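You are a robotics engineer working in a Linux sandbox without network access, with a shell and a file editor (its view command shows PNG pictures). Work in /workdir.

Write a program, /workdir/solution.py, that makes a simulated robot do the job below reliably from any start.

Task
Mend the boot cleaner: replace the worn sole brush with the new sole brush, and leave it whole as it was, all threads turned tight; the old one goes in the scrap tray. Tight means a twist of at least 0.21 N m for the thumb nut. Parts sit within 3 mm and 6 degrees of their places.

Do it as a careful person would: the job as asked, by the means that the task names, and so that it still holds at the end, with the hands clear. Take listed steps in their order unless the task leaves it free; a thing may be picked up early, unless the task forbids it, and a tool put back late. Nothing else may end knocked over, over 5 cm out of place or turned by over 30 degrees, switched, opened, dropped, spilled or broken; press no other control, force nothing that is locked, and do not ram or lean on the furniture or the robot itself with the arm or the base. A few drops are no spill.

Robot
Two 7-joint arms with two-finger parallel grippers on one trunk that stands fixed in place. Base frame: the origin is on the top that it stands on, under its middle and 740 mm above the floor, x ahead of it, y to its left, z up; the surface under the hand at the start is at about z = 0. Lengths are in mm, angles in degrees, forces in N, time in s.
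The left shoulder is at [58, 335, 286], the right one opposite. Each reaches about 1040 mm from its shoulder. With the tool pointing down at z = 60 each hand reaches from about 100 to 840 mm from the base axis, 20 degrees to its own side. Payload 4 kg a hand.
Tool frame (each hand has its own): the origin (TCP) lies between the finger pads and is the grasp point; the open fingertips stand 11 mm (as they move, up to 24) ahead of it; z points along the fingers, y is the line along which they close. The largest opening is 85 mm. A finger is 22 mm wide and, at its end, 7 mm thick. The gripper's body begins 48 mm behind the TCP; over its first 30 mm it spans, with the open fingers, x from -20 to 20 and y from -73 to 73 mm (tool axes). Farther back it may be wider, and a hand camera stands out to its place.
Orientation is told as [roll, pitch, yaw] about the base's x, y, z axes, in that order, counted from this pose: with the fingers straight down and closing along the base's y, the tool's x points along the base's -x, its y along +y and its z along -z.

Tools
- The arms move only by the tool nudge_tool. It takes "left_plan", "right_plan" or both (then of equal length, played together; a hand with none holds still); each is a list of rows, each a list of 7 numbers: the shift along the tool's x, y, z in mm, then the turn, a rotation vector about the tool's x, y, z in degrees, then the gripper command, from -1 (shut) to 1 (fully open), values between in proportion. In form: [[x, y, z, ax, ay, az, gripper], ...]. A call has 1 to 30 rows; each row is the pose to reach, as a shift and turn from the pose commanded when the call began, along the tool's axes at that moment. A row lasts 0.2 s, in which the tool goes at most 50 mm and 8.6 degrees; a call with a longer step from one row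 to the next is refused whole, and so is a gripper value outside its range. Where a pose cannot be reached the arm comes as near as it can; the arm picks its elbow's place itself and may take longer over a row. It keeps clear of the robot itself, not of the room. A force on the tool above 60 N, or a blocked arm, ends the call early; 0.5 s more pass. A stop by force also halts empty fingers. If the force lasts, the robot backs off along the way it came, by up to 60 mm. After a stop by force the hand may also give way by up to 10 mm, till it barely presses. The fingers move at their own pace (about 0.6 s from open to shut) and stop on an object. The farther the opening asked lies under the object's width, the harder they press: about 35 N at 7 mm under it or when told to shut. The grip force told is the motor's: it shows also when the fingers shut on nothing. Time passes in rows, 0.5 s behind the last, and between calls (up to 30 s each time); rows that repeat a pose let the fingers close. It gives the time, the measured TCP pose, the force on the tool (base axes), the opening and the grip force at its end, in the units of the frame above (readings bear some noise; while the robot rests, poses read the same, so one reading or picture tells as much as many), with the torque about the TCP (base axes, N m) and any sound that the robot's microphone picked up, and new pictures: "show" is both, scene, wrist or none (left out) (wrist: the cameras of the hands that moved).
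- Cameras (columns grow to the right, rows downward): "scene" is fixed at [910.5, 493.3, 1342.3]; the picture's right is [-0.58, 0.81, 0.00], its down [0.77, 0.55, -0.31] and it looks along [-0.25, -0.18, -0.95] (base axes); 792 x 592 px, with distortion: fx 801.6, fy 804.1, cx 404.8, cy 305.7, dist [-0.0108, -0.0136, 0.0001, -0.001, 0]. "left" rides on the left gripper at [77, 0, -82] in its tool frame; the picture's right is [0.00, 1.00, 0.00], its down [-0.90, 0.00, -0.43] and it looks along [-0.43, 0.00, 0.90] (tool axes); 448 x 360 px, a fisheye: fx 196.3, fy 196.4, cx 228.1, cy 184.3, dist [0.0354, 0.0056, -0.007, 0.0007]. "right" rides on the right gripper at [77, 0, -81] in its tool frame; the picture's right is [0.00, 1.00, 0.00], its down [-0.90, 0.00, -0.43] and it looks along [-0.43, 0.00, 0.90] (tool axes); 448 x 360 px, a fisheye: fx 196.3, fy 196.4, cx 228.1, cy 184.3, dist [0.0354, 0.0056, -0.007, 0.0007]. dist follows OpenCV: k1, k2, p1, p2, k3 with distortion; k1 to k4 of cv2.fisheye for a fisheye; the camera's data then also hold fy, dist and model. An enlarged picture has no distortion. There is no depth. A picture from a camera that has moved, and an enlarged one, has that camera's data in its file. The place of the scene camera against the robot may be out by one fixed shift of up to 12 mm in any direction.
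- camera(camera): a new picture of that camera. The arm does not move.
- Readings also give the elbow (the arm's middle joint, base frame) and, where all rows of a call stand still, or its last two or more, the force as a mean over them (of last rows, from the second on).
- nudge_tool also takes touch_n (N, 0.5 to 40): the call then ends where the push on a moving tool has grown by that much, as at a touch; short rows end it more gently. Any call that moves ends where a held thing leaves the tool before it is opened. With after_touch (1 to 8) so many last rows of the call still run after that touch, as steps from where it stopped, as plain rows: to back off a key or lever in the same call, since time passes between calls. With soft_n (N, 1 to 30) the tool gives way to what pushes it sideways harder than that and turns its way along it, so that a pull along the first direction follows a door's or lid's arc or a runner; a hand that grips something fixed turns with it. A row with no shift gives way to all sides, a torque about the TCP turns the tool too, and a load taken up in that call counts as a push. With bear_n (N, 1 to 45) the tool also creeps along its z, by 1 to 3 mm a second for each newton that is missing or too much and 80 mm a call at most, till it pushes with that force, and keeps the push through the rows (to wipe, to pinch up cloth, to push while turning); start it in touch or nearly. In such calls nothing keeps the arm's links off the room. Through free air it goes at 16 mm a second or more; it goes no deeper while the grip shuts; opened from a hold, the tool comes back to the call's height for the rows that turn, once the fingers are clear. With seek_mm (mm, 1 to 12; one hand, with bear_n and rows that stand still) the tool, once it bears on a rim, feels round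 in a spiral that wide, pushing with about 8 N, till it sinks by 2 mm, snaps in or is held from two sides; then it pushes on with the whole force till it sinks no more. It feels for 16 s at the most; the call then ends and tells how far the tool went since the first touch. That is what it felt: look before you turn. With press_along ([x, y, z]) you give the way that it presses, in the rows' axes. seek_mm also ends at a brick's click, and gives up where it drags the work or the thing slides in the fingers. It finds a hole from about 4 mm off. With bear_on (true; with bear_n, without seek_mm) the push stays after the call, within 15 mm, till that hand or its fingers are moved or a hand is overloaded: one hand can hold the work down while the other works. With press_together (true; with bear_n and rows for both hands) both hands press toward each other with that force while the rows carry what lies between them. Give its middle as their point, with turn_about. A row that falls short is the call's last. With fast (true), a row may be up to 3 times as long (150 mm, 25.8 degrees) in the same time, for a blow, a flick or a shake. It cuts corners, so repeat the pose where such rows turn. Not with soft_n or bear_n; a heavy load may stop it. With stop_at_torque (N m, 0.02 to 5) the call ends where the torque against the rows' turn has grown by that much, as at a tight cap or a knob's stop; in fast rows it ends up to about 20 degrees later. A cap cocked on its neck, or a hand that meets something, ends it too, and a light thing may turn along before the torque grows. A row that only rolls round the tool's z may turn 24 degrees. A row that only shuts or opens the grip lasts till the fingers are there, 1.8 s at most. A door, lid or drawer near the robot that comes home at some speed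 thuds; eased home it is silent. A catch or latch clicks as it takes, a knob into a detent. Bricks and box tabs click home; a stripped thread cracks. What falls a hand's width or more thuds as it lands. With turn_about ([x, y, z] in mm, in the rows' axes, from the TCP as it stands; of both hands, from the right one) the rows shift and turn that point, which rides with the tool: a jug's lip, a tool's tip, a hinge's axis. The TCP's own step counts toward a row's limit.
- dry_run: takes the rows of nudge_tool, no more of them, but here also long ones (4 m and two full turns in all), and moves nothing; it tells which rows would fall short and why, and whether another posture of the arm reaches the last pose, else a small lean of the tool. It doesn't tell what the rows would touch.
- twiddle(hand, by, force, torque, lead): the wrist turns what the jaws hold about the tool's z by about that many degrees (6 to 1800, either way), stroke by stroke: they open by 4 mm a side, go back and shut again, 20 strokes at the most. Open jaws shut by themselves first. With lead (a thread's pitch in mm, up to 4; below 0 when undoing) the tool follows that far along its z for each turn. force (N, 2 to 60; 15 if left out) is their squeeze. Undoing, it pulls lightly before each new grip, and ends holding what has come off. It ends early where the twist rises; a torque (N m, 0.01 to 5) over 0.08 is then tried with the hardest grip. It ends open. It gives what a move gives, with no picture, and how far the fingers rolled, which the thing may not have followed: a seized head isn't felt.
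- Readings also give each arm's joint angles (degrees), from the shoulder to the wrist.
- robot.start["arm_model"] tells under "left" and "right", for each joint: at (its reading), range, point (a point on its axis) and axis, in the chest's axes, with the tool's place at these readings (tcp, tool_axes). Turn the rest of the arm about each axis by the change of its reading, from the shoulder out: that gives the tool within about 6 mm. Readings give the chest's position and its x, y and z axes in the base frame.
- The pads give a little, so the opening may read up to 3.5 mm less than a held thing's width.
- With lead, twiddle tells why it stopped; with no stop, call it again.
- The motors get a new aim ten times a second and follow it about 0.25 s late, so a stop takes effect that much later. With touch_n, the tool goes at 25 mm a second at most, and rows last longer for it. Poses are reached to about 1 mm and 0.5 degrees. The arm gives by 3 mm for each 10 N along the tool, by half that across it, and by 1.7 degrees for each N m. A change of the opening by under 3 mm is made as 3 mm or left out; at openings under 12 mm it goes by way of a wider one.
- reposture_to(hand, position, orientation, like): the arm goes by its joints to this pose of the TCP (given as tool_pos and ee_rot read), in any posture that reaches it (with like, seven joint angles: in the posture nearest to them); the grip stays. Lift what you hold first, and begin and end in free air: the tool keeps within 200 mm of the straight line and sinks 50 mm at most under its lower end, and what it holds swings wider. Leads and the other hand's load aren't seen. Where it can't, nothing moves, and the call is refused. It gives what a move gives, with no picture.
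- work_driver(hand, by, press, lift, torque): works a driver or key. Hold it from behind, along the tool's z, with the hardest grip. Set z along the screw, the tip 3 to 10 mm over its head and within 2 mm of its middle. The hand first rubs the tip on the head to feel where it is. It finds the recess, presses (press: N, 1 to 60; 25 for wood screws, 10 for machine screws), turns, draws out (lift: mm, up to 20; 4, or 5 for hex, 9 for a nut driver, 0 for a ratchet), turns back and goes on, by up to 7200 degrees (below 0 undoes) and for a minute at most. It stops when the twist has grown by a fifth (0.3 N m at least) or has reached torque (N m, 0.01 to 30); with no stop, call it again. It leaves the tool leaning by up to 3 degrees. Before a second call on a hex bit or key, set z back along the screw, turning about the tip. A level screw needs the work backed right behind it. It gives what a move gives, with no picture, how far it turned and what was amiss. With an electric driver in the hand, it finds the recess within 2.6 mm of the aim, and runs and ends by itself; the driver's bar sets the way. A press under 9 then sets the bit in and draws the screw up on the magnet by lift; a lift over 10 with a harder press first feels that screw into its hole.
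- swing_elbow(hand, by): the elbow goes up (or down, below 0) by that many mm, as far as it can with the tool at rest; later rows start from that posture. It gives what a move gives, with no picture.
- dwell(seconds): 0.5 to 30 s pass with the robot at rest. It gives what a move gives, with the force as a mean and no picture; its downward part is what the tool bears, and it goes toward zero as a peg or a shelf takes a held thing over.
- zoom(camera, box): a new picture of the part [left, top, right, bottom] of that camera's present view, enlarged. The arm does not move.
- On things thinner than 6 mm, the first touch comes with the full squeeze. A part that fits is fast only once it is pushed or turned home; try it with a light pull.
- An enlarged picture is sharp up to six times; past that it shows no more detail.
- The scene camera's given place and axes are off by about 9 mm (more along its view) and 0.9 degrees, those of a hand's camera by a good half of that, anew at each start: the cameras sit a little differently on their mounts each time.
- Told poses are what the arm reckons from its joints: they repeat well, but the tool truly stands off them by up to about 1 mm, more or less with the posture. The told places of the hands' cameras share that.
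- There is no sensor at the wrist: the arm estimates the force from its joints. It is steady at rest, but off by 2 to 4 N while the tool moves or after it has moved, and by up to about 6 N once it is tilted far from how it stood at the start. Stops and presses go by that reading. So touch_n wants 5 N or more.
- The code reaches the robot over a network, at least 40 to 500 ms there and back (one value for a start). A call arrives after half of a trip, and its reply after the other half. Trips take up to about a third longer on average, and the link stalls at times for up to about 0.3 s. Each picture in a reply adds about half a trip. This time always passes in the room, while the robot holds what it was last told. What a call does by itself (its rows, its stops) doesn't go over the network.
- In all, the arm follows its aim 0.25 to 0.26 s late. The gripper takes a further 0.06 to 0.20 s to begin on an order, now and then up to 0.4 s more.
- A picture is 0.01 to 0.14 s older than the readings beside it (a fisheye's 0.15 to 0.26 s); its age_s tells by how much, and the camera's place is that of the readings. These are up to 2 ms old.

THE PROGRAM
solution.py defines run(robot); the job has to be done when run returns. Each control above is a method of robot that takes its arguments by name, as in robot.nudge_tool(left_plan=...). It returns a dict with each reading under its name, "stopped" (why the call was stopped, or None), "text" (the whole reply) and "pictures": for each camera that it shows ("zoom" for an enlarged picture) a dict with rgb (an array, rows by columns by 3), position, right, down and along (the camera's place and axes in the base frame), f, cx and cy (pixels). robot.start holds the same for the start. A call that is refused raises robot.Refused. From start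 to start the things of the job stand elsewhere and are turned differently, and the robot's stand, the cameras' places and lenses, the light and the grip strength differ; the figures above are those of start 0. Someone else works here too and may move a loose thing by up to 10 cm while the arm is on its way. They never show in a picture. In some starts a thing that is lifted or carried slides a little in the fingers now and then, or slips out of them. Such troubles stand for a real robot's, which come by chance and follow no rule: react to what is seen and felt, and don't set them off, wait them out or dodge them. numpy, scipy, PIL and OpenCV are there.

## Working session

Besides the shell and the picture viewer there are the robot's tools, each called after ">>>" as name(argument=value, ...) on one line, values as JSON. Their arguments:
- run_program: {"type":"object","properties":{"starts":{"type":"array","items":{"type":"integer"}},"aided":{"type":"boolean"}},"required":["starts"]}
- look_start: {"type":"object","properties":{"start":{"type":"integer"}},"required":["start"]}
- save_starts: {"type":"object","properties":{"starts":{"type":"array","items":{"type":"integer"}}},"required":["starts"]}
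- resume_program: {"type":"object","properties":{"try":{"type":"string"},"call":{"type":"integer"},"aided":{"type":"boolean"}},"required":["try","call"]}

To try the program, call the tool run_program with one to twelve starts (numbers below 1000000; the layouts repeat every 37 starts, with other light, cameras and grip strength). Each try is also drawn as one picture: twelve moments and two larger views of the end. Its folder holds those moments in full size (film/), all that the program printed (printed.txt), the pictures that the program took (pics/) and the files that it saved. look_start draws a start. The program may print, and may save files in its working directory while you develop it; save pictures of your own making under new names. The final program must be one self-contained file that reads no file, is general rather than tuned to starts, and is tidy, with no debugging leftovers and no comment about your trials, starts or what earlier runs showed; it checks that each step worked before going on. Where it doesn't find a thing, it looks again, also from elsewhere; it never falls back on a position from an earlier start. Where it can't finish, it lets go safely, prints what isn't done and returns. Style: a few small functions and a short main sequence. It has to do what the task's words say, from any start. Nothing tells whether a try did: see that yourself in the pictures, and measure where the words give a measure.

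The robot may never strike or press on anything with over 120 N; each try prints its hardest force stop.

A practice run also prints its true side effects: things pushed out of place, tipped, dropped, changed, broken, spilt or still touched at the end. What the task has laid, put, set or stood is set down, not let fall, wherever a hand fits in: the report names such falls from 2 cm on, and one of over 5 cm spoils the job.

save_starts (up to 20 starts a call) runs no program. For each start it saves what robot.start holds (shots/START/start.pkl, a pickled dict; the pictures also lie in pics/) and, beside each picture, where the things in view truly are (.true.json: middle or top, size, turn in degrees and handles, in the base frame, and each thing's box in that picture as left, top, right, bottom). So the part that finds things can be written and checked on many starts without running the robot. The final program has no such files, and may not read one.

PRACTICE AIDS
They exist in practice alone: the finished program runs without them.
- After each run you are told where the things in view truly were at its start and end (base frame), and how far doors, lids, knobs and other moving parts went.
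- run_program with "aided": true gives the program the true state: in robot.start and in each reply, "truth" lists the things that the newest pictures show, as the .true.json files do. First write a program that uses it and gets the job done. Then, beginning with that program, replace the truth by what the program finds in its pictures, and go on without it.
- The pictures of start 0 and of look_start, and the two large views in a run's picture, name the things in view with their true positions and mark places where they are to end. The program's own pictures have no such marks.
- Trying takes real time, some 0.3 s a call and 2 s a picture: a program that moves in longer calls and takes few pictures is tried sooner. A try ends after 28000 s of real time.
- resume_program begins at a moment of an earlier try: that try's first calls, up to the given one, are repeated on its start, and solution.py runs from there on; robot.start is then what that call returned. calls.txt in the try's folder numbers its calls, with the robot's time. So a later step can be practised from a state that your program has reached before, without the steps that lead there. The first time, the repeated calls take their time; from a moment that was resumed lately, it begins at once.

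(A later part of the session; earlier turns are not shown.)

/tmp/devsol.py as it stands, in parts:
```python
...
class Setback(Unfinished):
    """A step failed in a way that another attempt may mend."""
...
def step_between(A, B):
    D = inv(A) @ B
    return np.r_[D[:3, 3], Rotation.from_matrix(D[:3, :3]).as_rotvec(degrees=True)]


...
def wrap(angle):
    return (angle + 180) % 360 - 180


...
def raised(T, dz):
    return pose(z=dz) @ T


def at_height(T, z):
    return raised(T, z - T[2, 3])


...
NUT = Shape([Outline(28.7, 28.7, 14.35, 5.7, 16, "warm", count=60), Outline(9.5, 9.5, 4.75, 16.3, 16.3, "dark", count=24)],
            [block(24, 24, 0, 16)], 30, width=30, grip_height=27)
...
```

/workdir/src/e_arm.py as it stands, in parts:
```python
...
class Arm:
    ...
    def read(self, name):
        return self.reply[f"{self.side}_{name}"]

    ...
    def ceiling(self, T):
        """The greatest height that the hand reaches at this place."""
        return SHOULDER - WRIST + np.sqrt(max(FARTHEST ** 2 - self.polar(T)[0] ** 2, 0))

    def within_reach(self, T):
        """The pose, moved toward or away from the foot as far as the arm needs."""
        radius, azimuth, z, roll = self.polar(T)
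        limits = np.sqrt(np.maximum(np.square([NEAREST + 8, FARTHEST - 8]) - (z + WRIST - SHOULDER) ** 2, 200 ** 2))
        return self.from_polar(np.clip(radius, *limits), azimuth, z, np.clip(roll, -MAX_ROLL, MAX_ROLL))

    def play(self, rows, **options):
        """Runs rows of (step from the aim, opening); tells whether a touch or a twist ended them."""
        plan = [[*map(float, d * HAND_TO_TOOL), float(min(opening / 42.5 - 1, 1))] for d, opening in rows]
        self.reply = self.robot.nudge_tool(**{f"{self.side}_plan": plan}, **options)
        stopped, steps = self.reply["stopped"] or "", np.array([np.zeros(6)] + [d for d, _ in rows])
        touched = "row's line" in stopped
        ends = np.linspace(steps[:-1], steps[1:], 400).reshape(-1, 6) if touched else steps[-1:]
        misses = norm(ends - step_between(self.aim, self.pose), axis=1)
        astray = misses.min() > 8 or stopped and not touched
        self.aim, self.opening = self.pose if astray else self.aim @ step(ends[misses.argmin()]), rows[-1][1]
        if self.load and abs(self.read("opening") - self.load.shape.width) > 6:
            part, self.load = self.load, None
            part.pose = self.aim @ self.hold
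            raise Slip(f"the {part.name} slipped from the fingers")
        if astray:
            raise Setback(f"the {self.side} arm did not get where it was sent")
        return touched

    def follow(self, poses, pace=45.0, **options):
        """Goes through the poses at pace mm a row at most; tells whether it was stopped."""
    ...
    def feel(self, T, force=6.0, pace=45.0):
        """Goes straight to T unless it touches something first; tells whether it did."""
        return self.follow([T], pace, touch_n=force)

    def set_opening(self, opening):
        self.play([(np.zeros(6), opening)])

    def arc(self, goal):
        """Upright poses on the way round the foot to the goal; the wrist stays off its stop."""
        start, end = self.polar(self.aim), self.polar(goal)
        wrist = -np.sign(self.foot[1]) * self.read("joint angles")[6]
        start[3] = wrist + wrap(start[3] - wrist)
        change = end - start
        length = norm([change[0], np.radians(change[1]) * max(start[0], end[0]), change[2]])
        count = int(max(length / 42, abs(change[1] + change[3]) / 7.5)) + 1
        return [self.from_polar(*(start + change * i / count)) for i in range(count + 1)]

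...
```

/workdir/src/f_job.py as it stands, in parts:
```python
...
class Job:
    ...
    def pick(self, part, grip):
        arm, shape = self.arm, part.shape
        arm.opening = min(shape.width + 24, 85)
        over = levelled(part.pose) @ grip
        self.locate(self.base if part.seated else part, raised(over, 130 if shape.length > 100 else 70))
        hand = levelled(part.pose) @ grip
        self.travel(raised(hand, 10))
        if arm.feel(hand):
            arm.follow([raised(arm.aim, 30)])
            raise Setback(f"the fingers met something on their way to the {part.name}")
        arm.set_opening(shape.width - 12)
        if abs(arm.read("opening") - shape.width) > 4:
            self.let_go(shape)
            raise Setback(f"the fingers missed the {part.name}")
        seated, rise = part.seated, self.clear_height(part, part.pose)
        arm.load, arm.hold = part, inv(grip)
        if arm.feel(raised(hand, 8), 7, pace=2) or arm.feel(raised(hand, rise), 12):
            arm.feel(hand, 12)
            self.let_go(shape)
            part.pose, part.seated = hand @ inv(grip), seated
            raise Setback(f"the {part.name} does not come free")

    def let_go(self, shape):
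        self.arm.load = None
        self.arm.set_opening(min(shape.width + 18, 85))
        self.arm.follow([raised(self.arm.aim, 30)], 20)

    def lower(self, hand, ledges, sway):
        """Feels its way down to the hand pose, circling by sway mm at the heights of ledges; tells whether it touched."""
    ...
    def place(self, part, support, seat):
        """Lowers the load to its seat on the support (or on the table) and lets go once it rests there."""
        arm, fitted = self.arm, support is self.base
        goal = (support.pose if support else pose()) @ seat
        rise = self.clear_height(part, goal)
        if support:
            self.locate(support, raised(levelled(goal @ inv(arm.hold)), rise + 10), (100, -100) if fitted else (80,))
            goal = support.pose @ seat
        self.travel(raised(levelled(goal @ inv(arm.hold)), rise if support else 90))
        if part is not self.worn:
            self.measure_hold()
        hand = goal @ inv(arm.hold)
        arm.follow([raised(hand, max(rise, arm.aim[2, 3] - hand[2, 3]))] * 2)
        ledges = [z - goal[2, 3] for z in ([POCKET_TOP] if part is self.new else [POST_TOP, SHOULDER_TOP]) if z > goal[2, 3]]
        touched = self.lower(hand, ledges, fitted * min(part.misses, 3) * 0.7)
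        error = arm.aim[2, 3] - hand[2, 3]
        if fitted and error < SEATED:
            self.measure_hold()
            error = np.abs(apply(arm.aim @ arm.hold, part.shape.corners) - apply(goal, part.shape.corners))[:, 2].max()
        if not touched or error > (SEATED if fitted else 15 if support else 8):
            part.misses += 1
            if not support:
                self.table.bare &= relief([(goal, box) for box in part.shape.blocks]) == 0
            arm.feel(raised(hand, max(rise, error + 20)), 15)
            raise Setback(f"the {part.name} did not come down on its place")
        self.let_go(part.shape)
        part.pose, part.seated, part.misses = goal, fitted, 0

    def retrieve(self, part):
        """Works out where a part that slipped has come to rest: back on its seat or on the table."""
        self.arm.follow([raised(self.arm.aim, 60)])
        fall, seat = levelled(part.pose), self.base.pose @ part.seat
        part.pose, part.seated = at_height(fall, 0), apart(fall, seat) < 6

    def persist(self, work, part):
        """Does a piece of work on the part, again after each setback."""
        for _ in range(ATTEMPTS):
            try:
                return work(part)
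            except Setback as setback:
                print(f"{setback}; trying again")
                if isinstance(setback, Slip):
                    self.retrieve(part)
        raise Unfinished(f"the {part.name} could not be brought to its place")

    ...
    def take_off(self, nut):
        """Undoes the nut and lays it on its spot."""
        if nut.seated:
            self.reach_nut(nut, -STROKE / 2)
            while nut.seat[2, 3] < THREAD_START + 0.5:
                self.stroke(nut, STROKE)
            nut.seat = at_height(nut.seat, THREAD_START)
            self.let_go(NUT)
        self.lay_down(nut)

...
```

```bash
cd /workdir; cat dev/hook.py dev/build.py dev/lg.sh dev/replay.py; dev/lg.sh 011_start0 1 44 200
```

```text
# ======== development hooks ========
import pickle as _pk, os as _os, sys as _sys, time as _time, traceback as _tb, glob as _glob
np.set_printoptions(precision=1, suppress=True, linewidth=220)
_LOG=[]; _LIVE=[True]
def _log(*a,show=False):
    s=' '.join(map(str,a)); _LOG.append(s)
    if show and _LIVE[0]: _print(s)
_print=print
def print(*a): _log('>>',*a,show=True)
def _brief(T): return np.r_[T[:3,3],yaw_of(T),Rotation.from_matrix(T[:3,:3]).as_euler('xyz',degrees=True)[[1,0]]]
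def _pack(r):
    r=dict(r); r['pictures']={k:{**p,'rgb':cv2.imencode('.png',p['rgb'])[1]} for k,p in (r.get('pictures') or {}).items()}; return r
def _unpack(r):
    r=dict(r); r['pictures']={k:{**p,'rgb':cv2.imdecode(p['rgb'],1)} for k,p in r['pictures'].items()}; return r
class _End(BaseException): pass
class _Robot:
    def __init__(s,robot,tape):
        s.robot,s.tape,s.rec=robot,tape,[]; s.Refused=robot.Refused if robot else RuntimeError
        s.start=_unpack(tape[0][2]) if tape else robot.start; s.rec.append(('start',{},_pack(s.start))); s.last=s.start; s.truth=[]
        _LIVE[0]=not tape
    def __getattr__(s,name):
        def f(**kw):
            n=len(s.rec)
            if n<len(s.tape):
                if s.tape[n][0]!=name: _log('TAPE MISMATCH',n,name,s.tape[n][0],show=True); raise _End()
                r=_unpack(s.tape[n][2]); s.rec.append(s.tape[n])
            else:
                if s.robot is None or n>_STOP: raise _End()
                _LIVE[0]=True
                r=getattr(s.robot,name)(**kw); s.rec.append((name,kw,_pack(r)))
            s.last=r if 'time' in r else s.last; s.truth=r.get('truth') or s.truth
            side=kw.get('hand') or ('left' if 'left_plan' in kw else 'right' if 'right_plan' in kw else None)
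            if side:
                g=lambda k:np.array(r[f'{side}_{k}']); q=g('joint angles')
                extra=[x[:260] for x in r['text'].split('\n') if not x.startswith(('left_','right_','chest','time')) and 'joints allow' not in x]
                opt={k:v for k,v in kw.items() if 'plan' not in k and k!='hand'}
                _log(f"  #{n} {side[0]} {name if name!='nudge_tool' else len(kw[side+'_plan'])} {opt or ''} t{r['time']} p{g('tool_pos')} r{g('ee_rot')} F{g('ft_force')} Tz{g('torque')[2]} o{g('opening')}/{g('grip_force')} q3,7 {q[2]:.0f},{q[6]:.0f}",extra or '')
            else: _log(f'  #{n} {name} {kw}')
            return r
        return f
_FITS=[]
def _wrap(cls,name,fmt):
    old=getattr(cls,name)
    def f(self,*a,**k):
        _log(f'{name}',fmt(self,*a,**k) if fmt else ''); return old(self,*a,**k)
    f.__name__=name; setattr(cls,name,f)
for _n in ('pick','place','move','take_off','put_on','retrieve','locate','hand_over','find'):
    if hasattr(Job,_n): _wrap(Job,_n,lambda s,*a,**k:' '.join(x.name for x in a if isinstance(x,Thing)))
_NAMES={id(v):k for k,v in list(globals().items()) if isinstance(v,Shape)}
_refine=refine
def refine(views,shape,T,freedom,solids,*a,**k):
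    R,share=_refine(views,shape,T,freedom,solids,*a,**k); n=len(_R[0].rec)-1
    _FITS.append((n,views,shape,T,R,solids,share))
    _log(f'    fit#{n} {_NAMES[id(shape)]} {_brief(R)} share {share:.2f}'); return R,share
_calibrate=calibrate
def calibrate(*a):
    m,T,e=_calibrate(*a); _log('    calib',np.round(step_between(np.eye(4),m),2).tolist(),_brief(T),f'{e:.2f}'); return m,T,e
_mh=Job.measure_hold
def _measure_hold(s,*a):
    h=s.arm.hold; r=_mh(s,*a); _log('    hold change',step_between(np.eye(4),s.arm.hold@inv(h)),'now',_brief(s.arm.hold)); return r
Job.measure_hold=_measure_hold
_lo=Job.lower
def _lower(s,hand,ledges,sway):
    r=_lo(s,hand,ledges,sway); _log('    lowered',s.arm.load.name,r,'sway',sway,'off',step_between(hand,s.arm.aim),step_between(hand,s.arm.pose)); return r
Job.lower=_lower
_R=[None]; _J=[None]; _init=Job.__init__
def _ji(s,r): _init(s,r); _J[0]=s
Job.__init__=_ji
_run=run
def run(robot,tape=None):
    if tape is None:
        tape=[]
        if robot.start['time']>0:
            for f in _TAPES:
                t=_pk.load(open(f,'rb'))
                k=[i for i,x in enumerate(t) if abs(x[2]['time']-robot.start['time'])<.051 and np.allclose(x[2]['left_tool_pos']+x[2]['right_tool_pos'],robot.start['left_tool_pos']+robot.start['right_tool_pos'],atol=.3)]
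                if k: tape=t[:(_AT if _AT else k[0])+1]; break
            else: _print('no tape'); return
    r=_R[0]=_Robot(robot,tape); t0=_time.process_time()
    try: _run(r)
    except _End: pass
    except Exception: _log(_tb.format_exc(),show=True)
    finally:
        _log(f'calls {len(r.rec)-1} time {r.last["time"]} cpu {_time.process_time()-t0:.0f}',show=True)
        if robot is not None:
            _pk.dump(r.rec,open('tape.pkl','wb')); open('log.txt','w').write('\n'.join(_LOG)+'\n')
"""build.py [final] [stop=N] [at=N] [tape files...] [extra=file]"""
import sys,glob
src=''.join(open(f).read().rstrip('\n')+'\n\n' for f in sorted(glob.glob('/workdir/src/[a-z]_*.py'))).rstrip('\n')+'\n'
def dev(args=[]):
    o=dict(a.split('=') for a in args if '=' in a)
    return src+f"\n_STOP={o.get('stop',99999)};_AT={o.get('at',0)};_TAPES={['/workdir/runs/'+a+'/tape.pkl' for a in args if '=' not in a]}\n"+(open(o['extra']).read() if 'extra' in o else '')+open('/workdir/dev/hook.py').read()
if __name__=='__main__':
    open('/workdir/solution.py','w').write(src if 'final' in sys.argv else dev(sys.argv[1:]))
#!/bin/bash
# lg.sh run from to : log lines between calls
awk -v a=$2 -v b=$3 '/^  #/{n=substr($1,2)+0} n>=a&&n<=b' /workdir/runs/$1/log.txt | grep -v '^  #[0-9]* zoom' | sed -e "s/'touch_n': //; s/The call was stopped//; s/  */ /g; s/\[ /[/g" | cut -c1-${4:-170}
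"""exec me; replay(run_dir) runs the present source on a recorded tape."""
import sys,pickle,glob,time
sys.path.insert(0,'/workdir/dev')
from mont import mont
import build
open('/tmp/devsol.py','w').write(build.dev())
exec(compile(build.dev(),'/tmp/devsol.py','exec'))
def tape_of(d): return pickle.load(open(f'/workdir/runs/{d}/tape.pkl','rb'))
def replay(d,upto=None):
    _LOG.clear(); _FITS.clear(); run(None,tape_of(d)[:upto]); return _J[0]
def draw(view,items,solids=[],k=1.5):
    im=cv2.resize(view.lens['rgb'][:,:,::-1].copy(),None,fx=k,fy=k,interpolation=cv2.INTER_CUBIC)
    for shape,T in items:
        for o in shape.outlines:
            P=apply(T,o.silhouette(apply(inv(T),view.pose[:3,3]))); h=hidden(view.pose[:3,3],P,solids+view.solids+[(T,b) for b in shape.blocks])
            for u,hh in zip(view.project(P),h):
                if np.abs(u).max()<5000: cv2.circle(im,tuple(np.round(((u+.5)*k-.5)*16).astype(int)),20,(255,120,0) if hh else (255,0,255),-1,cv2.LINE_AA,4)
    return im
def show_fits(sel,out='/tmp/m.png',cols=4,size=448):
    ims,names=[],[]
    for n,views,shape,T,R,solids,share in _FITS:
        if sel(n,_NAMES[id(shape)]):
            for v in views: ims.append(draw(v,[(shape,R)],solids)); names.append(f'#{n} {_NAMES[id(shape)]} {share:.2f}')
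    mont(ims,out,cols,size,names)
def chart(job):
    im=np.zeros((*CELLS,3),np.uint8); im[job.table.bare]=(150,150,150); im[job.table.tall]=(0,0,200)
    im[relief(job.solids())>0]=(0,160,0)
    im[relief([(t.spot,b) for t in job.things if t.spot is not None for b in t.shape.blocks])>0]=(0,220,255)
    return im[::-1,::-1].copy()
 #1 r 1 t4.1 p[459.8 0.6 362.8] r[0. 0. 0.] F[-0.1 0.1 0. ] Tz-0.02 o85.3/0.0 q3,7 -5,139 
 #2 r 21 t9.1 p[448.1 -275.3 456.7] r[-0.1 0.3 -143.9] F[-1. 0.8 -0.7] Tz-0.07 o85.3/0.0 q3,7 26,34 
 #3 r 11 t12.1 p[390.4 -328.9 660.1] r[0. 40.2 180. ] F[-0.8 -0.1 -0.2] Tz-0.06 o85.3/0.1 q3,7 15,-12 
 #4 l 16 t16.1 p[465.8 259.8 400. ] r[0.1 0. -74.9] F[1.8 1.5 -0.9] Tz-0.08 o85.3/0.0 q3,7 0,-115 
 #5 camera {'camera': 'left'}
 #6 l 21 t21.4 p[466.6 259.9 399.9] r[-0.1 -0.2 170.2] F[1.5 1.5 0.2] Tz0.05 o85.3/0.0 q3,7 -15,-4 
 #7 l 1 t22.4 p[466.6 259.9 400. ] r[-0.1 -0.2 170.2] F[1.5 1.4 0.2] Tz0.05 o85.3/0.2 q3,7 -15,-4 
 #8 camera {'camera': 'left'}
 #9 l 21 t27.9 p[466.8 260.3 399.9] r[-0.2 0. 55. ] F[2.3 0.8 1. ] Tz-0.13 o85.3/0.0 q3,7 -36,106 
 #10 l 1 t28.9 p[466.7 260.3 399.9] r[-0.2 0. 55. ] F[2.2 0.8 1. ] Tz-0.13 o85.3/0.0 q3,7 -36,106 
 #11 camera {'camera': 'left'}
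 #12 l 8 t32.6 p[501.4 304.4 380.4] r[-0.1 0. 56.9] F[0.7 0.5 0. ] Tz-0.03 o85.3/0.0 q3,7 -34,110 
 #14 l 11 t35.9 p[523. 243. 220.] r[-0.1 0. 56.9] F[1.2 0.4 -0.1] Tz-0.03 o85.3/0.1 q3,7 -34,97 
 #16 l 21 t41.2 p[473.3 220.8 220.4] r[0.2 0. 171.6] F[0.6 0.7 -0.8] Tz-0.07 o85.3/0.1 q3,7 -8,-9 
 #17 l 1 t42.2 p[473.2 220.8 220.4] r[0.2 0. 171.6] F[0.7 0.7 -0.9] Tz-0.06 o85.3/0.1 q3,7 -8,-9 
 #19 l 21 t47.5 p[500.7 203.7 219.9] r[0. 0.1 -73.1] F[0.3 -0.1 -0.5] Tz-0.01 o85.3/0.0 q3,7 18,-115 
 #20 l 1 t48.5 p[500.7 203.7 219.9] r[0. 0.1 -73.1] F[0.3 -0.2 -0.5] Tz-0.01 o85.3/0.1 q3,7 18,-115 
 fit#21 BASE [474.2 275.3 -1.8 -14.4 -0.1 -0.6] share 0.98
 fit#21 BASE [474.3 276.3 -2.6 -14.4 -0.1 -1.1] share 0.97
 fit#21 BASE [479.8 269.7 -1.9 -14.5 -0.4 -0.7] share 0.97
 fit#21 BASE [482.8 277.6 -5.1 -14.3 0.3 1.4] share 0.95
 calib [-8.05, 3.12, -2.14, 0.04, 0.87, -0.95] [478. 274.4 0. -13.2 0. 0. ] 0.20
take_off thumb nut
locate base
 #22 l 21 t64.3 p[574.6 252.7 209.4] r[0.1 0.1 171.3] F[1.1 0.1 -0.1] Tz-0.02 o44.3/0.1 q3,7 -8,-4 
 #23 l 1 t65.2 p[574.6 252.7 209.4] r[0.1 0.1 171.3] F[1. 0.1 -0.1] Tz-0.02 o44.3/0.1 q3,7 -8,-4 
 fit#24 BASE [476.8 272.5 0. -13.2 0. 0. ] share 0.94
 #25 l 21 t70.5 p[573.9 250.6 161.9] r[0.2 -0.1 45.1] F[1.3 -0.6 -1.1] Tz0.0 o44.3/0.0 q3,7 -40,104 
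 #26 l 2 t71.7 p[574. 250.5 162.1] r[0.2 -0.2 45.1] F[1.2 -0.6 -1.1] Tz-0.01 o44.3/0.1 q3,7 -40,104 
 #27 l swing_elbow {'by': 200} t73.7 p[574. 250.7 162.1] r[0.2 -0.2 45.1] F[1.4 0.3 0. ] Tz-0.04 o44.3/0.1 q3,7 -9,121 ['left hand out of reach, approached as far as the arm can: row 1']
 #28 l 1 {6.0} t75.5 p[574.2 250.6 135.8] r[0.2 -0.1 45.1] F[1.7 0.2 1.3] Tz0.0 o44.3/0.1 q3,7 -9,120 
 #29 l 19 t80.7 p[574.6 252.2 137.2] r[0.3 0. -62.5] F[2.4 4.3 -0.9] Tz0.01 o30.0/35.2 q3,7 57,-93 
>> the left arm did not get where it was sent; trying again
take_off thumb nut
locate base
 #30 l 21 t85.7 p[573.3 249.5 209. ] r[0.1 -0.3 170.9] F[1.1 1.2 0.6] Tz0.03 o44.1/0.0 q3,7 28,14 
 #31 l 2 t86.9 p[573.2 249.4 208.9] r[0.1 -0.3 170.9] F[1.1 1.2 0.5] Tz0.02 o44.1/0.1 q3,7 28,14 
 fit#32 BASE [476.8 272.4 0. -13.2 0. 0. ] share 0.95
 #33 l 21 t92.2 p[573.6 250.1 161.8] r[0.2 0.1 44.5] F[1.6 0.2 0.3] Tz0.04 o44.1/0.1 q3,7 -4,125 
 #34 l 2 t93.4 p[573.6 250. 161.9] r[0.2 0.1 44.5] F[1.6 0.2 0.3] Tz0.04 o44.1/0.0 q3,7 -4,125 
 #35 l 1 {6.0} t95.2 p[573.5 250.3 136.2] r[0.3 0.1 44.5] F[0.6 -0.5 -0.1] Tz0.04 o44.1/0.1 q3,7 -4,124 
 #36 l 19 t100.3 p[574.4 252.9 137.1] r[0.2 0.1 -63.1] F[1.7 2.1 -0.5] Tz-0.03 o29.2/34.8 q3,7 61,-90 
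>> the left arm did not get where it was sent; trying again
take_off thumb nut
locate base
 #37 l 21 t105.3 p[572.9 248.1 209.3] r[0.3 -0.3 171. ] F[0.5 1.3 0.2] Tz-0.02 o44.3/0.0 q3,7 35,17 
 #38 l 2 t106.5 p[572.8 248.1 209.2] r[0.3 -0.3 171.1] F[0.6 1.2 0.2] Tz-0.02 o44.3/0.1 q3,7 35,17 
 fit#39 BASE [476.1 271.6 0. -13.6 0. 0. ] share 0.94
 #40 l 21 t111.8 p[572.6 249.2 162.7] r[0. 0.5 44.9] F[0.6 1.1 0.2] Tz0.0 o44.3/0.0 q3,7 2,128 
 #41 l 2 t113.0 p[572.5 249.2 162.5] r[0. 0.5 44.9] F[0.6 1.1 0.1] Tz-0.01 o44.3/0.1 q3,7 2,128 
 #42 l 1 {6.0} t114.8 p[572.7 249.4 136.4] r[0.1 0.5 44.9] F[0.7 0.3 0.6] Tz0.07 o44.3/0.1 q3,7 2,128 
 #43 l 19 t120.0 p[573.9 251.4 136.9] r[0.1 -0.1 -63. ] F[2.8 3.2 1. ] Tz-0.09 o30.0/35.1 q3,7 66,-88 
>> the left arm did not get where it was sent; trying again
take_off thumb nut
locate base
 #44 l 21 t125.0 p[572.1 247. 209.9] r[0.3 -0.3 170.6] F[1.7 0.6 0.3] Tz-0.13 o43.7/0.1 q3,7 39,19 
```

```bash
cd /workdir; python3 - <<'E'
import re
p='src/e_arm.py'; s=open(p).read()
s=s.replace("misses = norm(ends - step_between(self.aim, self.pose), axis=1)","""misses = ends - step_between(self.aim, self.pose)
        misses = norm(np.c_[misses[:, :3], wrap(misses[:, 3:])], axis=1)""")
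s=s.replace('''    def arc(self, goal):''','''    def rise(self, height):
        """Feels its way straight up, as far as the arm reaches."""
        self.feel(raised(self.aim, np.clip(self.ceiling(self.aim) - self.aim[2, 3], 0, height)), 15)

    def let_go(self, shape):
        self.load = None
        self.set_opening(min(shape.width + 18, 85))
        self.rise(30)

    def arc(self, goal):''')
open(p,'w').write(s)
p='src/f_job.py'; s=open(p).read()
s=s.replace('''            arm.follow([raised(arm.aim, 30)])
            raise Setback(f"the fingers met''','''            raise Setback(f"the fingers met''')
s=s.replace('''            self.let_go(shape)
            raise Setback(f"the fingers missed''','''            raise Setback(f"the fingers missed''')
s=s.replace('''            self.let_go(shape)
            part.pose, part.seated = hand @ inv(grip), seated
''','''            arm.load, part.pose, part.seated = None, hand @ inv(grip), seated
''')
s=s.replace('''    def let_go(self, shape):
        self.arm.load = None
        self.arm.set_opening(min(shape.width + 18, 85))
        self.arm.follow([raised(self.arm.aim, 30)], 20)

''','')
s=s.replace('''        self.let_go(part.shape)
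        part.pose, part.seated, part.misses''','''        arm.let_go(part.shape)
        part.pose, part.seated, part.misses''')
s=s.replace('''        self.arm.follow([raised(self.arm.aim, 60)])
        fall,''','''        fall,''')
s=s.replace('''                if isinstance(setback, Slip):''','''                if not self.arm.load:
                    self.arm.let_go(part.shape)
                if isinstance(setback, Slip):''')
s=s.replace('''                self.let_go(part.shape)
        if arm:
            arm.set_opening(max(arm.opening, arm.read("opening") + 8))
            arm.feel(arm.within_reach(at_height(arm.aim, max(arm.aim[2, 3], 250))), 15)''','''                arm.let_go(part.shape)
        if arm:
            arm.rise(max(250 - arm.aim[2, 3], 0))''')
s=s.replace("self.let_go(NUT)","self.arm.let_go(NUT)")
open(p,'w').write(s)
E
grep -n "let_go" src/*; python3 dev/build.py; dev/lg.sh 011_start2 1 14 200
```

```text
src/e_arm.py:98:    def let_go(self, shape):
src/f_job.py:267:        arm.let_go(part.shape)
src/f_job.py:283:                    self.arm.let_go(part.shape)
src/f_job.py:340:                arm.let_go(part.shape)
src/f_job.py:383:            self.arm.let_go(NUT)
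src/f_job.py:400:        self.arm.let_go(NUT)
 #1 r 1 t4.1 p[372.8 -49. 340.1] r[0.1 -0.1 0.2] F[1. -0.1 -0.8] Tz-0.14 o85.3/0.2 q3,7 -10,136 
 #2 r 21 t9.1 p[427.9 -275.8 451.4] r[-0.2 0.1 -143.9] F[0.3 -2.1 -0.4] Tz-0.32 o85.3/0.1 q3,7 16,31 
 #3 r 11 t12.2 p[390.3 -329.7 660.1] r[0.1 39.8 -180. ] F[2.2 0.9 -0.4] Tz-0.54 o85.3/0.1 q3,7 12,-9 
 #4 l 21 t17.1 p[504.1 316.6 411.2] r[0. 0.1 -142.8] F[-1.4 -1.8 -0.2] Tz0.11 o85.3/0.1 q3,7 -130,-21 
 #5 l 9 t19.7 p[540. 330.1 420.4] r[-0.2 -0.1 -179.8] F[-2.4 -0.6 0.6] Tz0.2 o85.3/0.1 q3,7 -138,16 
 #6 l reposture_to {'position': [540.0575239501829, 330.6, 420.06548527964145], 'orientation': [0.0, 0.0, 180.0], 'like': [0, 20, 0, 55, 0, 105, 0]} t27.8 p[540. 330.6 420.4] r[0.3 -0.1 -179.7] F[-1.5
 #7 l 18 t32.1 p[560. 74.3 398.8] r[0.1 0.4 -92.3] F[-2. -1.8 -0.5] Tz0.14 o85.3/0.1 q3,7 15,-111 
 #8 camera {'camera': 'left'}
 #9 l 21 t37.5 p[561.7 74.4 399.5] r[-0.4 0.1 152.7] F[-0.9 -0.5 0.4] Tz-0.04 o85.3/0.1 q3,7 -5,-1 
 #10 l 1 t38.5 p[561.6 74.5 399.6] r[-0.4 0.1 152.7] F[-0.9 -0.5 0.4] Tz-0.05 o85.3/0.1 q3,7 -5,-1 
 #11 camera {'camera': 'left'}
 #12 l 21 t43.8 p[561.6 74.8 399.5] r[0.1 -0.2 37.6] F[-2.9 -0.2 1.1] Tz0.04 o85.3/0.0 q3,7 -24,109 
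 #13 l 1 t44.7 p[561.6 74.8 399.4] r[0.1 -0.2 37.6] F[-2.9 -0.2 1.1] Tz0.05 o85.3/0.1 q3,7 -24,109 
 #14 camera {'camera': 'left'}
```

>>> run_program(starts=[0,18], aided=true)

```text
start 0: the program ran to its end; ended at 828 s after 306 calls; force stops 0; side effects: none; picture: runs/012_start0/film.png
truly, at the start (base frame, mm): boot cleaner base middle [478.0, 276.0, 62.0], turned 166.0 degrees; keeper frame middle [478.0, 276.0, 42.0], turned 166.0 degrees; new sole brush middle [220.0, 238.0, 20.0], turned 136.0 degrees; side brush middle [564.0, 254.0, 71.0], turned 166.0 degrees; side brush middle [393.0, 297.0, 71.0], turned -14.0 degrees; thumb nut middle [575.0, 251.0, 117.0], turned 166.0 degrees; thumb nut middle [381.0, 300.0, 117.0], turned 166.0 degrees; worn sole brush middle [478.0, 276.0, 34.0], turned 166.0 degrees; scrap top [780.0, 275.0, 4.0], turned 180.0 degrees; leaflet middle [459.0, -228.0, 133.0], turned 165.0 degrees
truly, at the end (base frame, mm): boot cleaner base middle [478.0, 276.0, 62.0], turned 166.0 degrees; keeper frame middle [469.0, 115.0, 12.0], turned 165.0 degrees; new sole brush middle [175.0, 40.0, 20.0], turned -61.0 degrees; side brush middle [674.0, 138.0, 38.0], turned 164.0 degrees; side brush middle [354.0, 22.0, 38.0], turned -45.0 degrees; thumb nut middle [286.0, 95.0, 8.0], turned 132.0 degrees; thumb nut middle [516.0, 1.0, 8.0], turned 144.0 degrees; worn sole brush middle [780.0, 274.0, 24.0], turned -180.0 degrees; scrap top [780.0, 275.0, 4.0], turned 180.0 degrees; leaflet middle [459.0, -228.0, 133.0], turned 165.0 degrees
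>> the worn sole brush did not come down on its place; trying again
>> the new sole brush did not come down on its place; trying again
>> the new sole brush did not come down on its place; trying again
>> the new sole brush did not come down on its place; trying again
>> the new sole brush did not come down on its place; trying again
>> the new sole brush did not come down on its place; trying again
>> the new sole brush did not come down on its place; trying again
>> the new sole brush did not come down on its place; trying again
>> the new sole brush did not come down on its place; trying again
>> Stopped: the new sole brush could not be brought to its place. Not done: put in the new sole brush, put in the keeper frame, put in the side brush, put in the side brush, put on the thumb nut, put on the thumb nut.
calls 306 time 827.6 cpu 20

start 18: the program ran to its end; ended at 550 s after 191 calls; force stops 0; side effects: bs worn is still touched; picture: runs/012_start18/film.png
truly, at the start (base frame, mm): boot cleaner base middle [204.0, 8.0, 62.0], turned 84.0 degrees; keeper frame middle [204.0, 8.0, 42.0], turned 84.0 degrees; new sole brush middle [249.0, 213.0, 20.0], turned 176.0 degrees; side brush middle [195.0, -79.0, 71.0], turned 84.0 degrees; side brush middle [213.0, 96.0, 71.0], turned -96.0 degrees; thumb nut middle [194.0, -91.0, 117.0], turned 84.0 degrees; thumb nut middle [214.0, 108.0, 117.0], turned 84.0 degrees; worn sole brush middle [204.0, 8.0, 34.0], turned 84.0 degrees; scrap top [225.0, -330.0, 4.0], turned 90.0 degrees; scrap tray middle [225.0, -330.0, 15.0], turned 90.0 degrees
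truly, at the end (base frame, mm): boot cleaner base middle [204.0, 8.0, 62.0], turned 84.0 degrees; keeper frame middle [14.0, 174.0, 12.0], turned 135.0 degrees; new sole brush middle [249.0, 213.0, 20.0], turned 176.0 degrees; side brush middle [197.0, 341.0, 38.0], turned 104.0 degrees; side brush middle [100.0, -191.0, 38.0], turned 151.0 degrees; thumb nut middle [309.0, -82.0, 8.0], turned 58.0 degrees; thumb nut middle [299.0, -165.0, 8.0], turned 30.0 degrees; worn sole brush middle [151.0, -325.0, 320.0], turned 89.0 degrees; scrap top [225.0, -330.0, 4.0], turned 90.0 degrees; scrap tray middle [225.0, -330.0, 15.0], turned 90.0 degrees
>> the left arm did not get where it was sent; trying again
>> the left arm did not get where it was sent; trying again
>> the left arm did not get where it was sent; trying again
>> the left arm did not get where it was sent; trying again
>> the left arm did not get where it was sent; trying again
>> the left arm did not get where it was sent; trying again
>> the left arm did not get where it was sent; trying again
>> the left arm did not get where it was sent; trying again
>> Stopped: the worn sole brush could not be brought to its place. Not done: discard the worn sole brush, put in the new sole brush, put in the keeper frame, put in the side brush, put in the side brush, put on the thumb nut, put on the thumb nut.
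>> The hand may not be clear: the left arm did not get where it was sent.
calls 191 time 549.6 cpu 16
```

```bash
cd /workdir; grep -n -A45 "^move worn" runs/012_start0/log.txt | grep -v zoom | sed -e "s/'touch_n': //; s/  */ /g; s/\[ /[/g" | cut -c1-200 | head -90
```

```text
213:move worn sole brush scrap tray
214-pick worn sole brush
215-locate base
216- #151 l 11 t457.1 p[464. 278.5 168.8] r[0.3 -0.1 166.2] F[0.6 0.9 0. ] Tz0.0 o74.3/0.1 q3,7 -15,-0 
218- fit#152 BASE [479.3 274.5 0. -13.6 0. 0. ] share 0.97
219- #153 l 9 t460.2 p[464.7 278.8 85.2] r[-0.1 0. 166.6] F[2.3 0.3 0. ] Tz0.0 o74.3/0.1 q3,7 -12,-4 
220- #154 l 2 {6.0} t462.8 p[463.8 278.6 38.8] r[-0.1 -0.1 166.6] F[1.9 1. 0.2] Tz0.02 o74.3/0.1 q3,7 -10,-5 
221- #155 l 1 t464.1 p[464.6 279.3 39.5] r[0. -0.1 166.6] F[1.6 0. 1.8] Tz0.03 o50.0/34.4 q3,7 -10,-5 
222- #156 l 4 {7} t465.7 p[464.5 278.9 46.7] r[-0.1 -0.1 166.6] F[1.6 1.5 -1.9] Tz-0.05 o50.0/35.1 q3,7 -10,-5 
223- #157 l 3 {12} t471.0 p[464.1 278.7 159.9] r[-0.1 -0.1 166.6] F[1.7 1. -1.2] Tz-0.11 o50.0/34.7 q3,7 -14,-1 
224-place worn sole brush scrap tray
225-locate scrap tray
226- #158 l 15 t475.0 p[764.3 197.3 114.9] r[0. 0. -180.] F[1. 1.4 -1.9] Tz-0.04 o50.0/35.0 q3,7 -7,-12 
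228- fit#159 TRAY [779.4 273.4 0. 0.7 0. 0. ] share 0.95
229- #160 l 10 t478.2 p[764.3 274.5 70.6] r[-0.1 -0.1 -179.4] F[0. 0.5 -1.5] Tz-0.02 o50.0/35.0 q3,7 -7,-7 
230- #161 l 2 t479.4 p[764.3 274.4 70.6] r[-0.1 -0.1 -179.4] F[0. 0.5 -1.5] Tz-0.02 o50.0/34.8 q3,7 -7,-7 
231- #162 l 1 {6.0} t481.7 p[764.8 274.9 31.5] r[-0.1 -0.1 -179.4] F[0.4 -0.1 -0.8] Tz0.02 o50.0/35.0 q3,7 -7,-7 
232- #163 l 6 {6.0} t483.6 p[765.3 274.6 29.3] r[0. 0. -179.4] F[0.2 2.7 4.1] Tz0.03 o50.0/35.4 q3,7 -7,-7 
233- lowered worn sole brush False sway 0.0 off [0. 0. -5. 0. 0. 0.] [-1.8 -0.6 0.1 0. 0. -0.1]
234- #164 l 2 {15} t486.2 p[764.7 274.3 69.9] r[-0.1 -0.1 -179.4] F[1.8 0.8 -1.2] Tz-0.15 o50.0/34.7 q3,7 -7,-7 
235->> the worn sole brush did not come down on its place; trying again
236:move worn sole brush scrap tray
237-place worn sole brush scrap tray
238-locate scrap tray
239- #165 l 9 t488.8 p[764.5 194.7 115.4] r[-0.1 -0.1 -179.4] F[0.9 1.8 -1.9] Tz-0.15 o50.0/34.5 q3,7 -6,-12 
241- fit#166 TRAY [779.2 273.3 0. 0.7 0. 0. ] share 0.97
242- #167 l 10 t492.0 p[764.3 273.8 70. ] r[-0.1 -0.1 -179.4] F[0.6 0.1 -0.8] Tz-0.01 o50.0/34.8 q3,7 -6,-7 
243- #168 l 2 t493.1 p[764.4 273.7 70.1] r[-0.1 -0.1 -179.4] F[0.5 0.1 -0.8] Tz-0.01 o50.0/34.8 q3,7 -6,-7 
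244- #169 l 1 {6.0} t495.4 p[763.9 274.1 31.6] r[-0.1 -0.1 -179.4] F[1.7 1.1 -0.7] Tz-0.02 o50.0/34.4 q3,7 -6,-7 
245- #170 l 6 {6.0} t497.8 p[765.9 274. 28.9] r[-0.1 0.1 -179.4] F[1.1 1.6 -0.1] Tz-0.03 o50.0/34.6 q3,7 -6,-7 ["stopped in row 6 (left hand): the force on the tool changed by as much as was asked; th
246- lowered worn sole brush True sway 0.0 off [0. 0. -0.3 0. 0. 0. ] [-2.6 -0. -0.3 -0.1 0.1 -0.1]
247- #171 l 1 t498.9 p[764.3 274.1 29.4] r[-0.1 0.1 -179.4] F[1.1 0.4 0. ] Tz-0.05 o68.5/0.0 q3,7 -6,-7 
248- #172 l 1 {15} t500.9 p[764.6 274.3 59.3] r[-0.1 0.1 -179.4] F[1.3 0.5 -0.7] Tz-0.03 o68.5/0.1 q3,7 -6,-7 
249-locate scrap tray
250- #173 l 9 t503.4 p[754. 274.8 179.1] r[-0.1 0.1 -179.4] F[1.7 2.2 -0.5] Tz-0.06 o68.5/0.2 q3,7 -6,-6 
252- fit#174 TRAY [780.5 273.7 0. 0.5 0. 0. ] share 0.99
253-move new sole brush base
254-hand_over new sole brush
255-move new sole brush
256- #175 l 1 t505.3 p[753.8 274.8 203.7] r[-0.1 0.1 -179.4] F[1. 0.3 -0.7] Tz-0.1 o68.5/0.1 q3,7 -6,-6 
257- #176 l 18 t510.2 p[390. 331.6 661.6] r[0. 40.2 180. ] F[1.7 4. -0.2] Tz-0.51 o68.5/0.1 q3,7 -4,4 
258- #177 r 6 t512.1 p[420.4 -329.5 480.4] r[-0.3 0.3 179.9] F[0.4 0.1 0.4] Tz-0.13 o85.3/0.0 q3,7 32,5 
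259- #178 r 21 t517.9 p[468.9 54.7 399.1] r[0.4 -0.1 -39.8] F[1. 1.2 -3. ] Tz-0.14 o85.3/0.1 q3,7 -0,97 
260- #179 r 8 t520.2 p[428.4 148.4 381.5] r[0.4 -0.2 -9.9] F[-1.3 -0.7 -0.3] Tz-0.13 o85.3/0.1 q3,7 -4,117 
262- #181 r 11 t523.6 p[466.5 220. 220.1] r[0.4 -0.2 -9.9] F[-0.8 -0.2 -1.9] Tz-0.17 o85.3/0.1 q3,7 -5,116 
264- #183 r 21 t529.7 p[486.4 205.1 219.3] r[0. 0.2 -124.8] F[1.3 0.2 0.4] Tz-0.01 o85.3/0.1 q3,7 10,6 
265- #184 r 1 t530.7 p[486.6 205. 219.3] r[0. 0.2 -124.8] F[1.6 0.2 0.9] Tz-0.01 o85.3/0.0 q3,7 10,6 
267- #186 r 21 t536.1 p[401.3 262.5 220.1] r[0. -0.1 120. ] F[0.2 -1.3 -0.4] Tz-0.08 o85.3/0.2 q3,7 20,-116 
268- #187 r 1 t537.1 p[401.3 262.5 220. ] r[0. 0. 120.] F[0.2 -1.1 -0.5] Tz-0.09 o85.3/0.1 q3,7 20,-116 
270- fit#188 BASE [477.3 272.3 4.2 -14.5 0.5 -1.3] share 1.00
271- fit#188 BASE [477.9 271.8 4.2 -14.5 0.7 -0.2] share 1.00
272- fit#188 BASE [476.8 277. 3.8 -14.4 -0.2 1.3] share 0.99
273- fit#188 BASE [481.9 276. 3.6 -14.6 -0.8 -0.8] share 1.00
274- calib [3.65, -2.71, 3.24, -0.33, -0.09, -0.05] [479.2 274.8 0. -14.5 0. 0. ] 0.26
275-pick new sole brush
276-locate new sole brush
277- #189 r 21 t542.8 p[277.7 241.8 173.2] r[0.2 0.2 -101.5] F[-0.3 -0.6 -0.9] Tz-0.16 o74.3/0.0 q3,7 -4,8 
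278- #190 r 12 t546.0 p[229.6 226.1 154. ] r[0. 0.1 -43.2] F[0. -1.2 -0.3] Tz-0.1 o74.3/0.0 q3,7 -19,54 
280- fit#191 NEW_BRUSH [220.6 237.5 0. -43.9 0. 0. ] share 0.98
281- #192 r 9 t548.9 p[231.7 227.9 71.1] r[0.1 0.1 -44.2] F[2.3 1.5 -1.5] Tz-0.02 o74.3/0.0 q3,7 -17,52 
```

```bash
cd /workdir; grep -A28 "^move worn" runs/012_start18/log.txt | grep -v zoom | sed -e "s/'touch_n': //; s/  */ /g; s/\[ /[/g" | cut -c1-300 | head -30
```

```text
move worn sole brush scrap tray
 #172 r 7 t505.0 p[15.5 173.9 339.3] r[0. 0.2 -45. ] F[-0.3 -1.2 -0.5] Tz0.05 o85.2/0.1 q3,7 6,42 
 #173 r 21 t509.9 p[425.1 -303.7 469.8] r[-0.3 0.1 -173.5] F[-1.2 0.1 -1.4] Tz0.07 o85.2/0.0 q3,7 49,12 
 #174 r 7 t512.8 p[389.8 -332.1 656.6] r[-0.4 39.7 179.8] F[0.1 -2. -0.6] Tz0.19 o85.2/0.0 q3,7 21,-18 
 #175 l 6 t514.8 p[420.2 329.6 479.8] r[0. -0.1 180. ] F[-0.2 0.6 -0.2] Tz-0.1 o68.4/0.1 q3,7 32,5 
pick worn sole brush
locate base
 #176 l 19 t519.5 p[205.1 23.6 169.4] r[0. -0.1 84.6] F[0.1 0.3 -1.7] Tz-0.1 o74.4/0.1 q3,7 -2,30 
 fit#177 BASE [204.1 8.6 0. 83.9 0. 0. ] share 0.99
 #178 l 9 t522.4 p[205.3 22.9 85.1] r[0. -0.1 84.1] F[0.6 1.6 0.2] Tz-0.01 o74.4/0.1 q3,7 -3,29 
 #179 l 2 {6.0} t525.0 p[205.1 23. 38.3] r[0. -0.1 84.1] F[-0.8 0.3 -0.1] Tz-0.09 o74.4/0.2 q3,7 -2,28 
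 #180 l 1 t526.3 p[204.9 23.3 38.3] r[-0.1 -0.1 84.1] F[-0.9 0.4 0.3] Tz-0.11 o50.0/41.1 q3,7 -2,28 
 #181 l 5 {7} t528.0 p[204.8 22.9 46.6] r[0. -0.1 84. ] F[1.1 0.9 -0.8] Tz-0.27 o50.0/41.8 q3,7 -2,28 
 #182 l 3 {12} t533.3 p[205.2 23. 159.7] r[0. -0.1 84.1] F[-0.7 1.1 -2.7] Tz-0.29 o50.0/40.9 q3,7 -3,30 
place worn sole brush scrap tray
locate scrap tray
 #183 l 20 t537.6 p[151.2 -309.2 325.6] r[0.1 -0.1 89. ] F[5. 1.6 1.7] Tz0.0 o50.0/40.4 q3,7 -3,9 ['left hand out of reach, approached as far as the arm can: row 16 (row 16: the arm would meet the other arm; short by 7.0 mm and 0.0 degrees)', 'the right upper arm leant on something, up to 6 N']
>> the left arm did not get where it was sent; trying again
move worn sole brush scrap tray
place worn sole brush scrap tray
locate scrap tray
 #184 l 12 t539.3 p[151.2 -309.8 325. ] r[-0.2 0. 89.1] F[4.8 0.9 1.7] Tz0.02 o50.0/41.0 q3,7 -3,9 ['left hand out of reach, approached as far as the arm can: row 5 (row 5: the arm would meet the other arm; short by 4.0 mm and 0.0 degrees)', 'the right upper arm leant on something, up to 5 N']
>> the left arm did not get where it was sent; trying again
move worn sole brush scrap tray
place worn sole brush scrap tray
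locate scrap tray
 #185 l 12 t540.9 p[151.2 -309.9 324.8] r[-0.1 0.1 89.1] F[4.8 1.1 2. ] Tz0.01 o50.0/40.9 q3,7 -3,9 ['left hand out of reach, approached as far as the arm can: row 4 (row 4: the arm would meet the other arm; short by 3.0 mm and 0.0 degrees)', 'the right upper arm leant on something, up to 5 N']
>> the left arm did not get where it was sent; trying again
move worn sole brush scrap tray
place worn sole brush scrap tray
```

```bash
cd /workdir; dev/lg.sh 012_start0 192 232 190; python3 dev/events.py runs/012_start0 | tail
```

```text
 #192 r 9 t548.9 p[231.7 227.9 71.1] r[0.1 0.1 -44.2] F[2.3 1.5 -1.5] Tz-0.02 o74.3/0.0 q3,7 -17,52 
 #193 r 2 {6.0} t551.5 p[231.6 227.4 24.5] r[0.1 0.1 -44.2] F[0.2 0.5 -0.6] Tz-0.04 o74.3/0.1 q3,7 -15,52 
 #194 r 1 t552.9 p[231.8 227.6 24.6] r[0.1 0.1 -44.2] F[0.3 1.5 -0.1] Tz-0.04 o50.0/35.1 q3,7 -15,52 
 #195 r 4 {7} t554.5 p[231.5 227.7 33.1] r[0.1 0.1 -44.2] F[0.1 -0.5 -3.1] Tz-0.09 o50.0/34.6 q3,7 -15,52 
 #196 r 1 {12} t555.5 p[232.2 227.8 39.8] r[0.1 0.1 -44.2] F[0.5 0.2 -2.1] Tz-0.11 o50.0/34.3 q3,7 -15,52 
place new sole brush
 #197 r 21 t560.5 p[626.1 -48.2 114.6] r[0. 0.1 -150.1] F[-1.1 0.7 -0.4] Tz-0.08 o50.0/35.0 q3,7 8,7 
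 fit#198 NEW_BRUSH [640.8 -41.4 89.5 -149.8 0. 0. ] share 0.41
 fit#198 NEW_BRUSH [639.4 -42.1 89.4 -149.9 0. 0. ] share 1.00
 fit#198 NEW_BRUSH [637.5 -41.8 96.5 -149.9 -1.8 0. ] share 0.75
 hold change [0. 0.8 -0.4 0. -0. 0.1] now [-15. 0.7 -25.4 0.1 0. 0. ]
 #199 r 2 t562.1 p[627.2 -46. 113.7] r[0. 0.1 -150. ] F[0.6 0.5 -2.6] Tz-0.1 o50.0/35.1 q3,7 8,7 
 #200 r 2 {6.0} t566.4 p[627.2 -46. 27.9] r[0. 0.1 -150.1] F[-1.7 0.1 0.5] Tz-0.21 o50.0/34.3 q3,7 7,8 
 #201 r 6 {6.0} t568.9 p[628.1 -45.1 24.8] r[0. 0.1 -150. ] F[-0.9 1.1 -0.3] Tz-0.21 o50.0/34.9 q3,7 7,8 ["stopped in row 6 (right hand): the force on the tool changed by as much as was aske
 lowered new sole brush True sway 0.0 off [0. 0. -0.6 0. 0. -0. ] [-1.8 -0.1 -0.6 -0. 0.1 0.1]
 #202 r 1 t570.1 p[627.4 -46. 25. ] r[0. 0.1 -150.1] F[-0.6 -0.4 -0.9] Tz-0.17 o68.5/0.0 q3,7 7,8 
 #203 r 1 {15} t572.0 p[627.3 -45.9 54.8] r[0. 0.2 -150.1] F[-0.3 3.1 -0.8] Tz-0.12 o68.5/0.1 q3,7 7,7 
 #204 r 7 t574.3 p[626.3 -46.7 340. ] r[0.1 0.2 -150.1] F[0.3 0.9 -2.7] Tz0.03 o68.5/0.2 q3,7 7,4 
 #205 r 18 t578.8 p[388.5 -330.2 658.6] r[-0.5 40.2 179.6] F[-0.8 1.1 -0.6] Tz-0.04 o68.5/0.0 q3,7 8,-6 
 #206 l 6 t580.7 p[420. 331. 481.] r[0. 0. -179.9] F[2.2 1. 0.3] Tz-0.02 o68.5/0.0 q3,7 -7,-1 
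pick new sole brush
locate new sole brush
 #207 l 21 t585.9 p[627.2 -46.1 155.8] r[0.2 0.1 -150.1] F[1.3 1.6 -1. ] Tz-0.1 o74.3/0.0 q3,7 -3,-64 
 fit#208 NEW_BRUSH [641.7 -38.6 0. -149.2 0. 0. ] share 0.96
 #209 l 9 t588.8 p[629. -45. 71.7] r[-0.1 -0.1 -149.3] F[1. 0.5 0.5] Tz0.09 o74.3/0.2 q3,7 -2,-65 
 #210 l 2 {6.0} t591.5 p[628.9 -44.5 25.1] r[-0.1 -0.1 -149.3] F[1. 1. -0.2] Tz0.02 o74.3/0.1 q3,7 -2,-65 
 #211 l 1 t592.6 p[628.9 -44.6 25.4] r[0. -0.1 -149.3] F[0.5 1.6 0. ] Tz0.0 o50.0/34.3 q3,7 -2,-65 
 #212 l 4 {7} t594.2 p[629.3 -45.3 33.2] r[-0.1 -0.1 -149.3] F[1.2 0.7 -1. ] Tz-0.04 o50.0/34.6 q3,7 -2,-65 
 #213 l 1 {12} t595.3 p[628.7 -45.1 40.9] r[-0.1 -0.1 -149.3] F[0.3 1.3 -1.5] Tz-0.01 o50.0/34.9 q3,7 -2,-65 
place new sole brush base
locate base
 #214 l 16 t599.3 p[439.8 182.8 169.6] r[-0.1 -0.1 165.6] F[1.1 0.8 -2.1] Tz-0.15 o50.0/35.1 q3,7 -18,-16 
 #216 l 11 t602.6 p[490. 376.6 170.4] r[-0.1 -0.1 165.7] F[1.4 0.4 -0.9] Tz0.03 o50.0/34.7 q3,7 -16,12 
 fit#217 BASE [479.8 274.5 0. -13.4 0. 0. ] share 0.52
 #218 l 9 t605.6 p[464.5 279.5 163.1] r[0. -0.1 166.3] F[0.8 1.9 -1.6] Tz-0.12 o50.0/35.0 q3,7 -17,-2 
 fit#219 NEW_BRUSH [479. 275.7 139.2 166.5 0. 0. ] share 1.00
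 fit#219 NEW_BRUSH [479. 275.7 139.2 166.5 0. 0. ] share 1.00
 fit#219 NEW_BRUSH [478.8 275.7 140.2 166.5 -0.7 0. ] share 1.00
 hold change [0.6 -0.7 1. 0. -0. -0.1] now [-14.4 -0.6 -24. -0.1 0. 0. ]
 #220 l 2 t607.2 p[465.4 277.6 162.7] r[0. -0.1 166.8] F[0.6 1.7 -1.2] Tz-0.15 o50.0/35.1 q3,7 -17,-3 
 #221 l 3 {6.0} t612.9 p[466. 278.3 42.2] r[0. 0.6 166.5] F[1.1 4.1 3.7] Tz-0.01 o50.0/34.3 q3,7 -12,-7 
 #222 l 6 {6.0} t614.4 p[465.7 278.3 41.8] r[0.1 0.5 166.4] F[1.1 1.8 0.4] Tz-0.01 o50.0/34.7 q3,7 -12,-7 ["stopped in row 4 (left hand): the force on the tool changed by as much as was aske
 lowered new sole brush True sway 0.0 off [-0. 0. 3. -0. 0. 0.] [-0.9 -0.5 3.6 0.1 0.5 -0.3]
 #223 l 3 {15} t619.9 p[465.4 278.2 159.9] r[-0.1 0.3 166.7] F[0.9 0.6 -1.1] Tz-0.17 o50.0/35.1 q3,7 -16,-2 
>> the new sole brush did not come down on its place; trying again
move new sole brush base
place new sole brush base
locate base
 #224 l 9 t622.5 p[442.9 181.1 169.5] r[-0.1 0.2 166.7] F[0.8 1.6 -1.4] Tz-0.03 o50.0/34.8 q3,7 -17,-16 
 #226 l 11 t625.8 p[488.5 375.5 169.6] r[-0.1 0.2 166.7] F[0.7 0.6 -1.1] Tz0.04 o50.0/34.5 q3,7 -14,12 
 fit#227 BASE [479.9 273.9 0. -13.5 0. 0. ] share 0.59
 #228 l 9 t628.8 p[465. 278. 161.8] r[-0.1 0.2 166.7] F[0.6 2.4 -1.6] Tz-0.16 o50.0/34.5 q3,7 -15,-2 
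 fit#229 NEW_BRUSH [479.2 274.1 140.4 167.1 0. 0. ] share 1.00
 fit#229 NEW_BRUSH [479.2 274.1 140.4 167.1 0. 0. ] share 1.00
 fit#229 NEW_BRUSH [479.7 274. 138. 167.1 1.8 0. ] share 1.00
 hold change [0.1 0.2 2.9 0. -0. 0.6] now [-14.3 -0.6 -21.1 0.5 0. 0. ]
 #230 l 2 t630.5 p[465.5 277.8 161.9] r[0. 0.2 165.8] F[0. 0.9 -1.1] Tz-0.18 o50.0/34.4 q3,7 -15,-1 
 #231 l 3 {6.0} t636.0 p[465.9 277.8 42.5] r[-0.1 0.2 165.8] F[1.4 1. -0.9] Tz0.01 o50.0/34.7 q3,7 -12,-6 
 #232 l 20 {8} t640.4 p[465.1 278.4 41.6] r[0. 0.1 165.9] F[1.9 1.2 -0.2] Tz-0.02 o50.0/34.6 q3,7 -11,-6 ["stopped in row 18 (left hand): the force on the tool changed by as much as was aske
 lowered new sole brush True sway 0.7 off [-0.1 -0.6 5.9 0. 0. -0. ] [0. -0.8 6.3 0. 0.1 -0.1]
```

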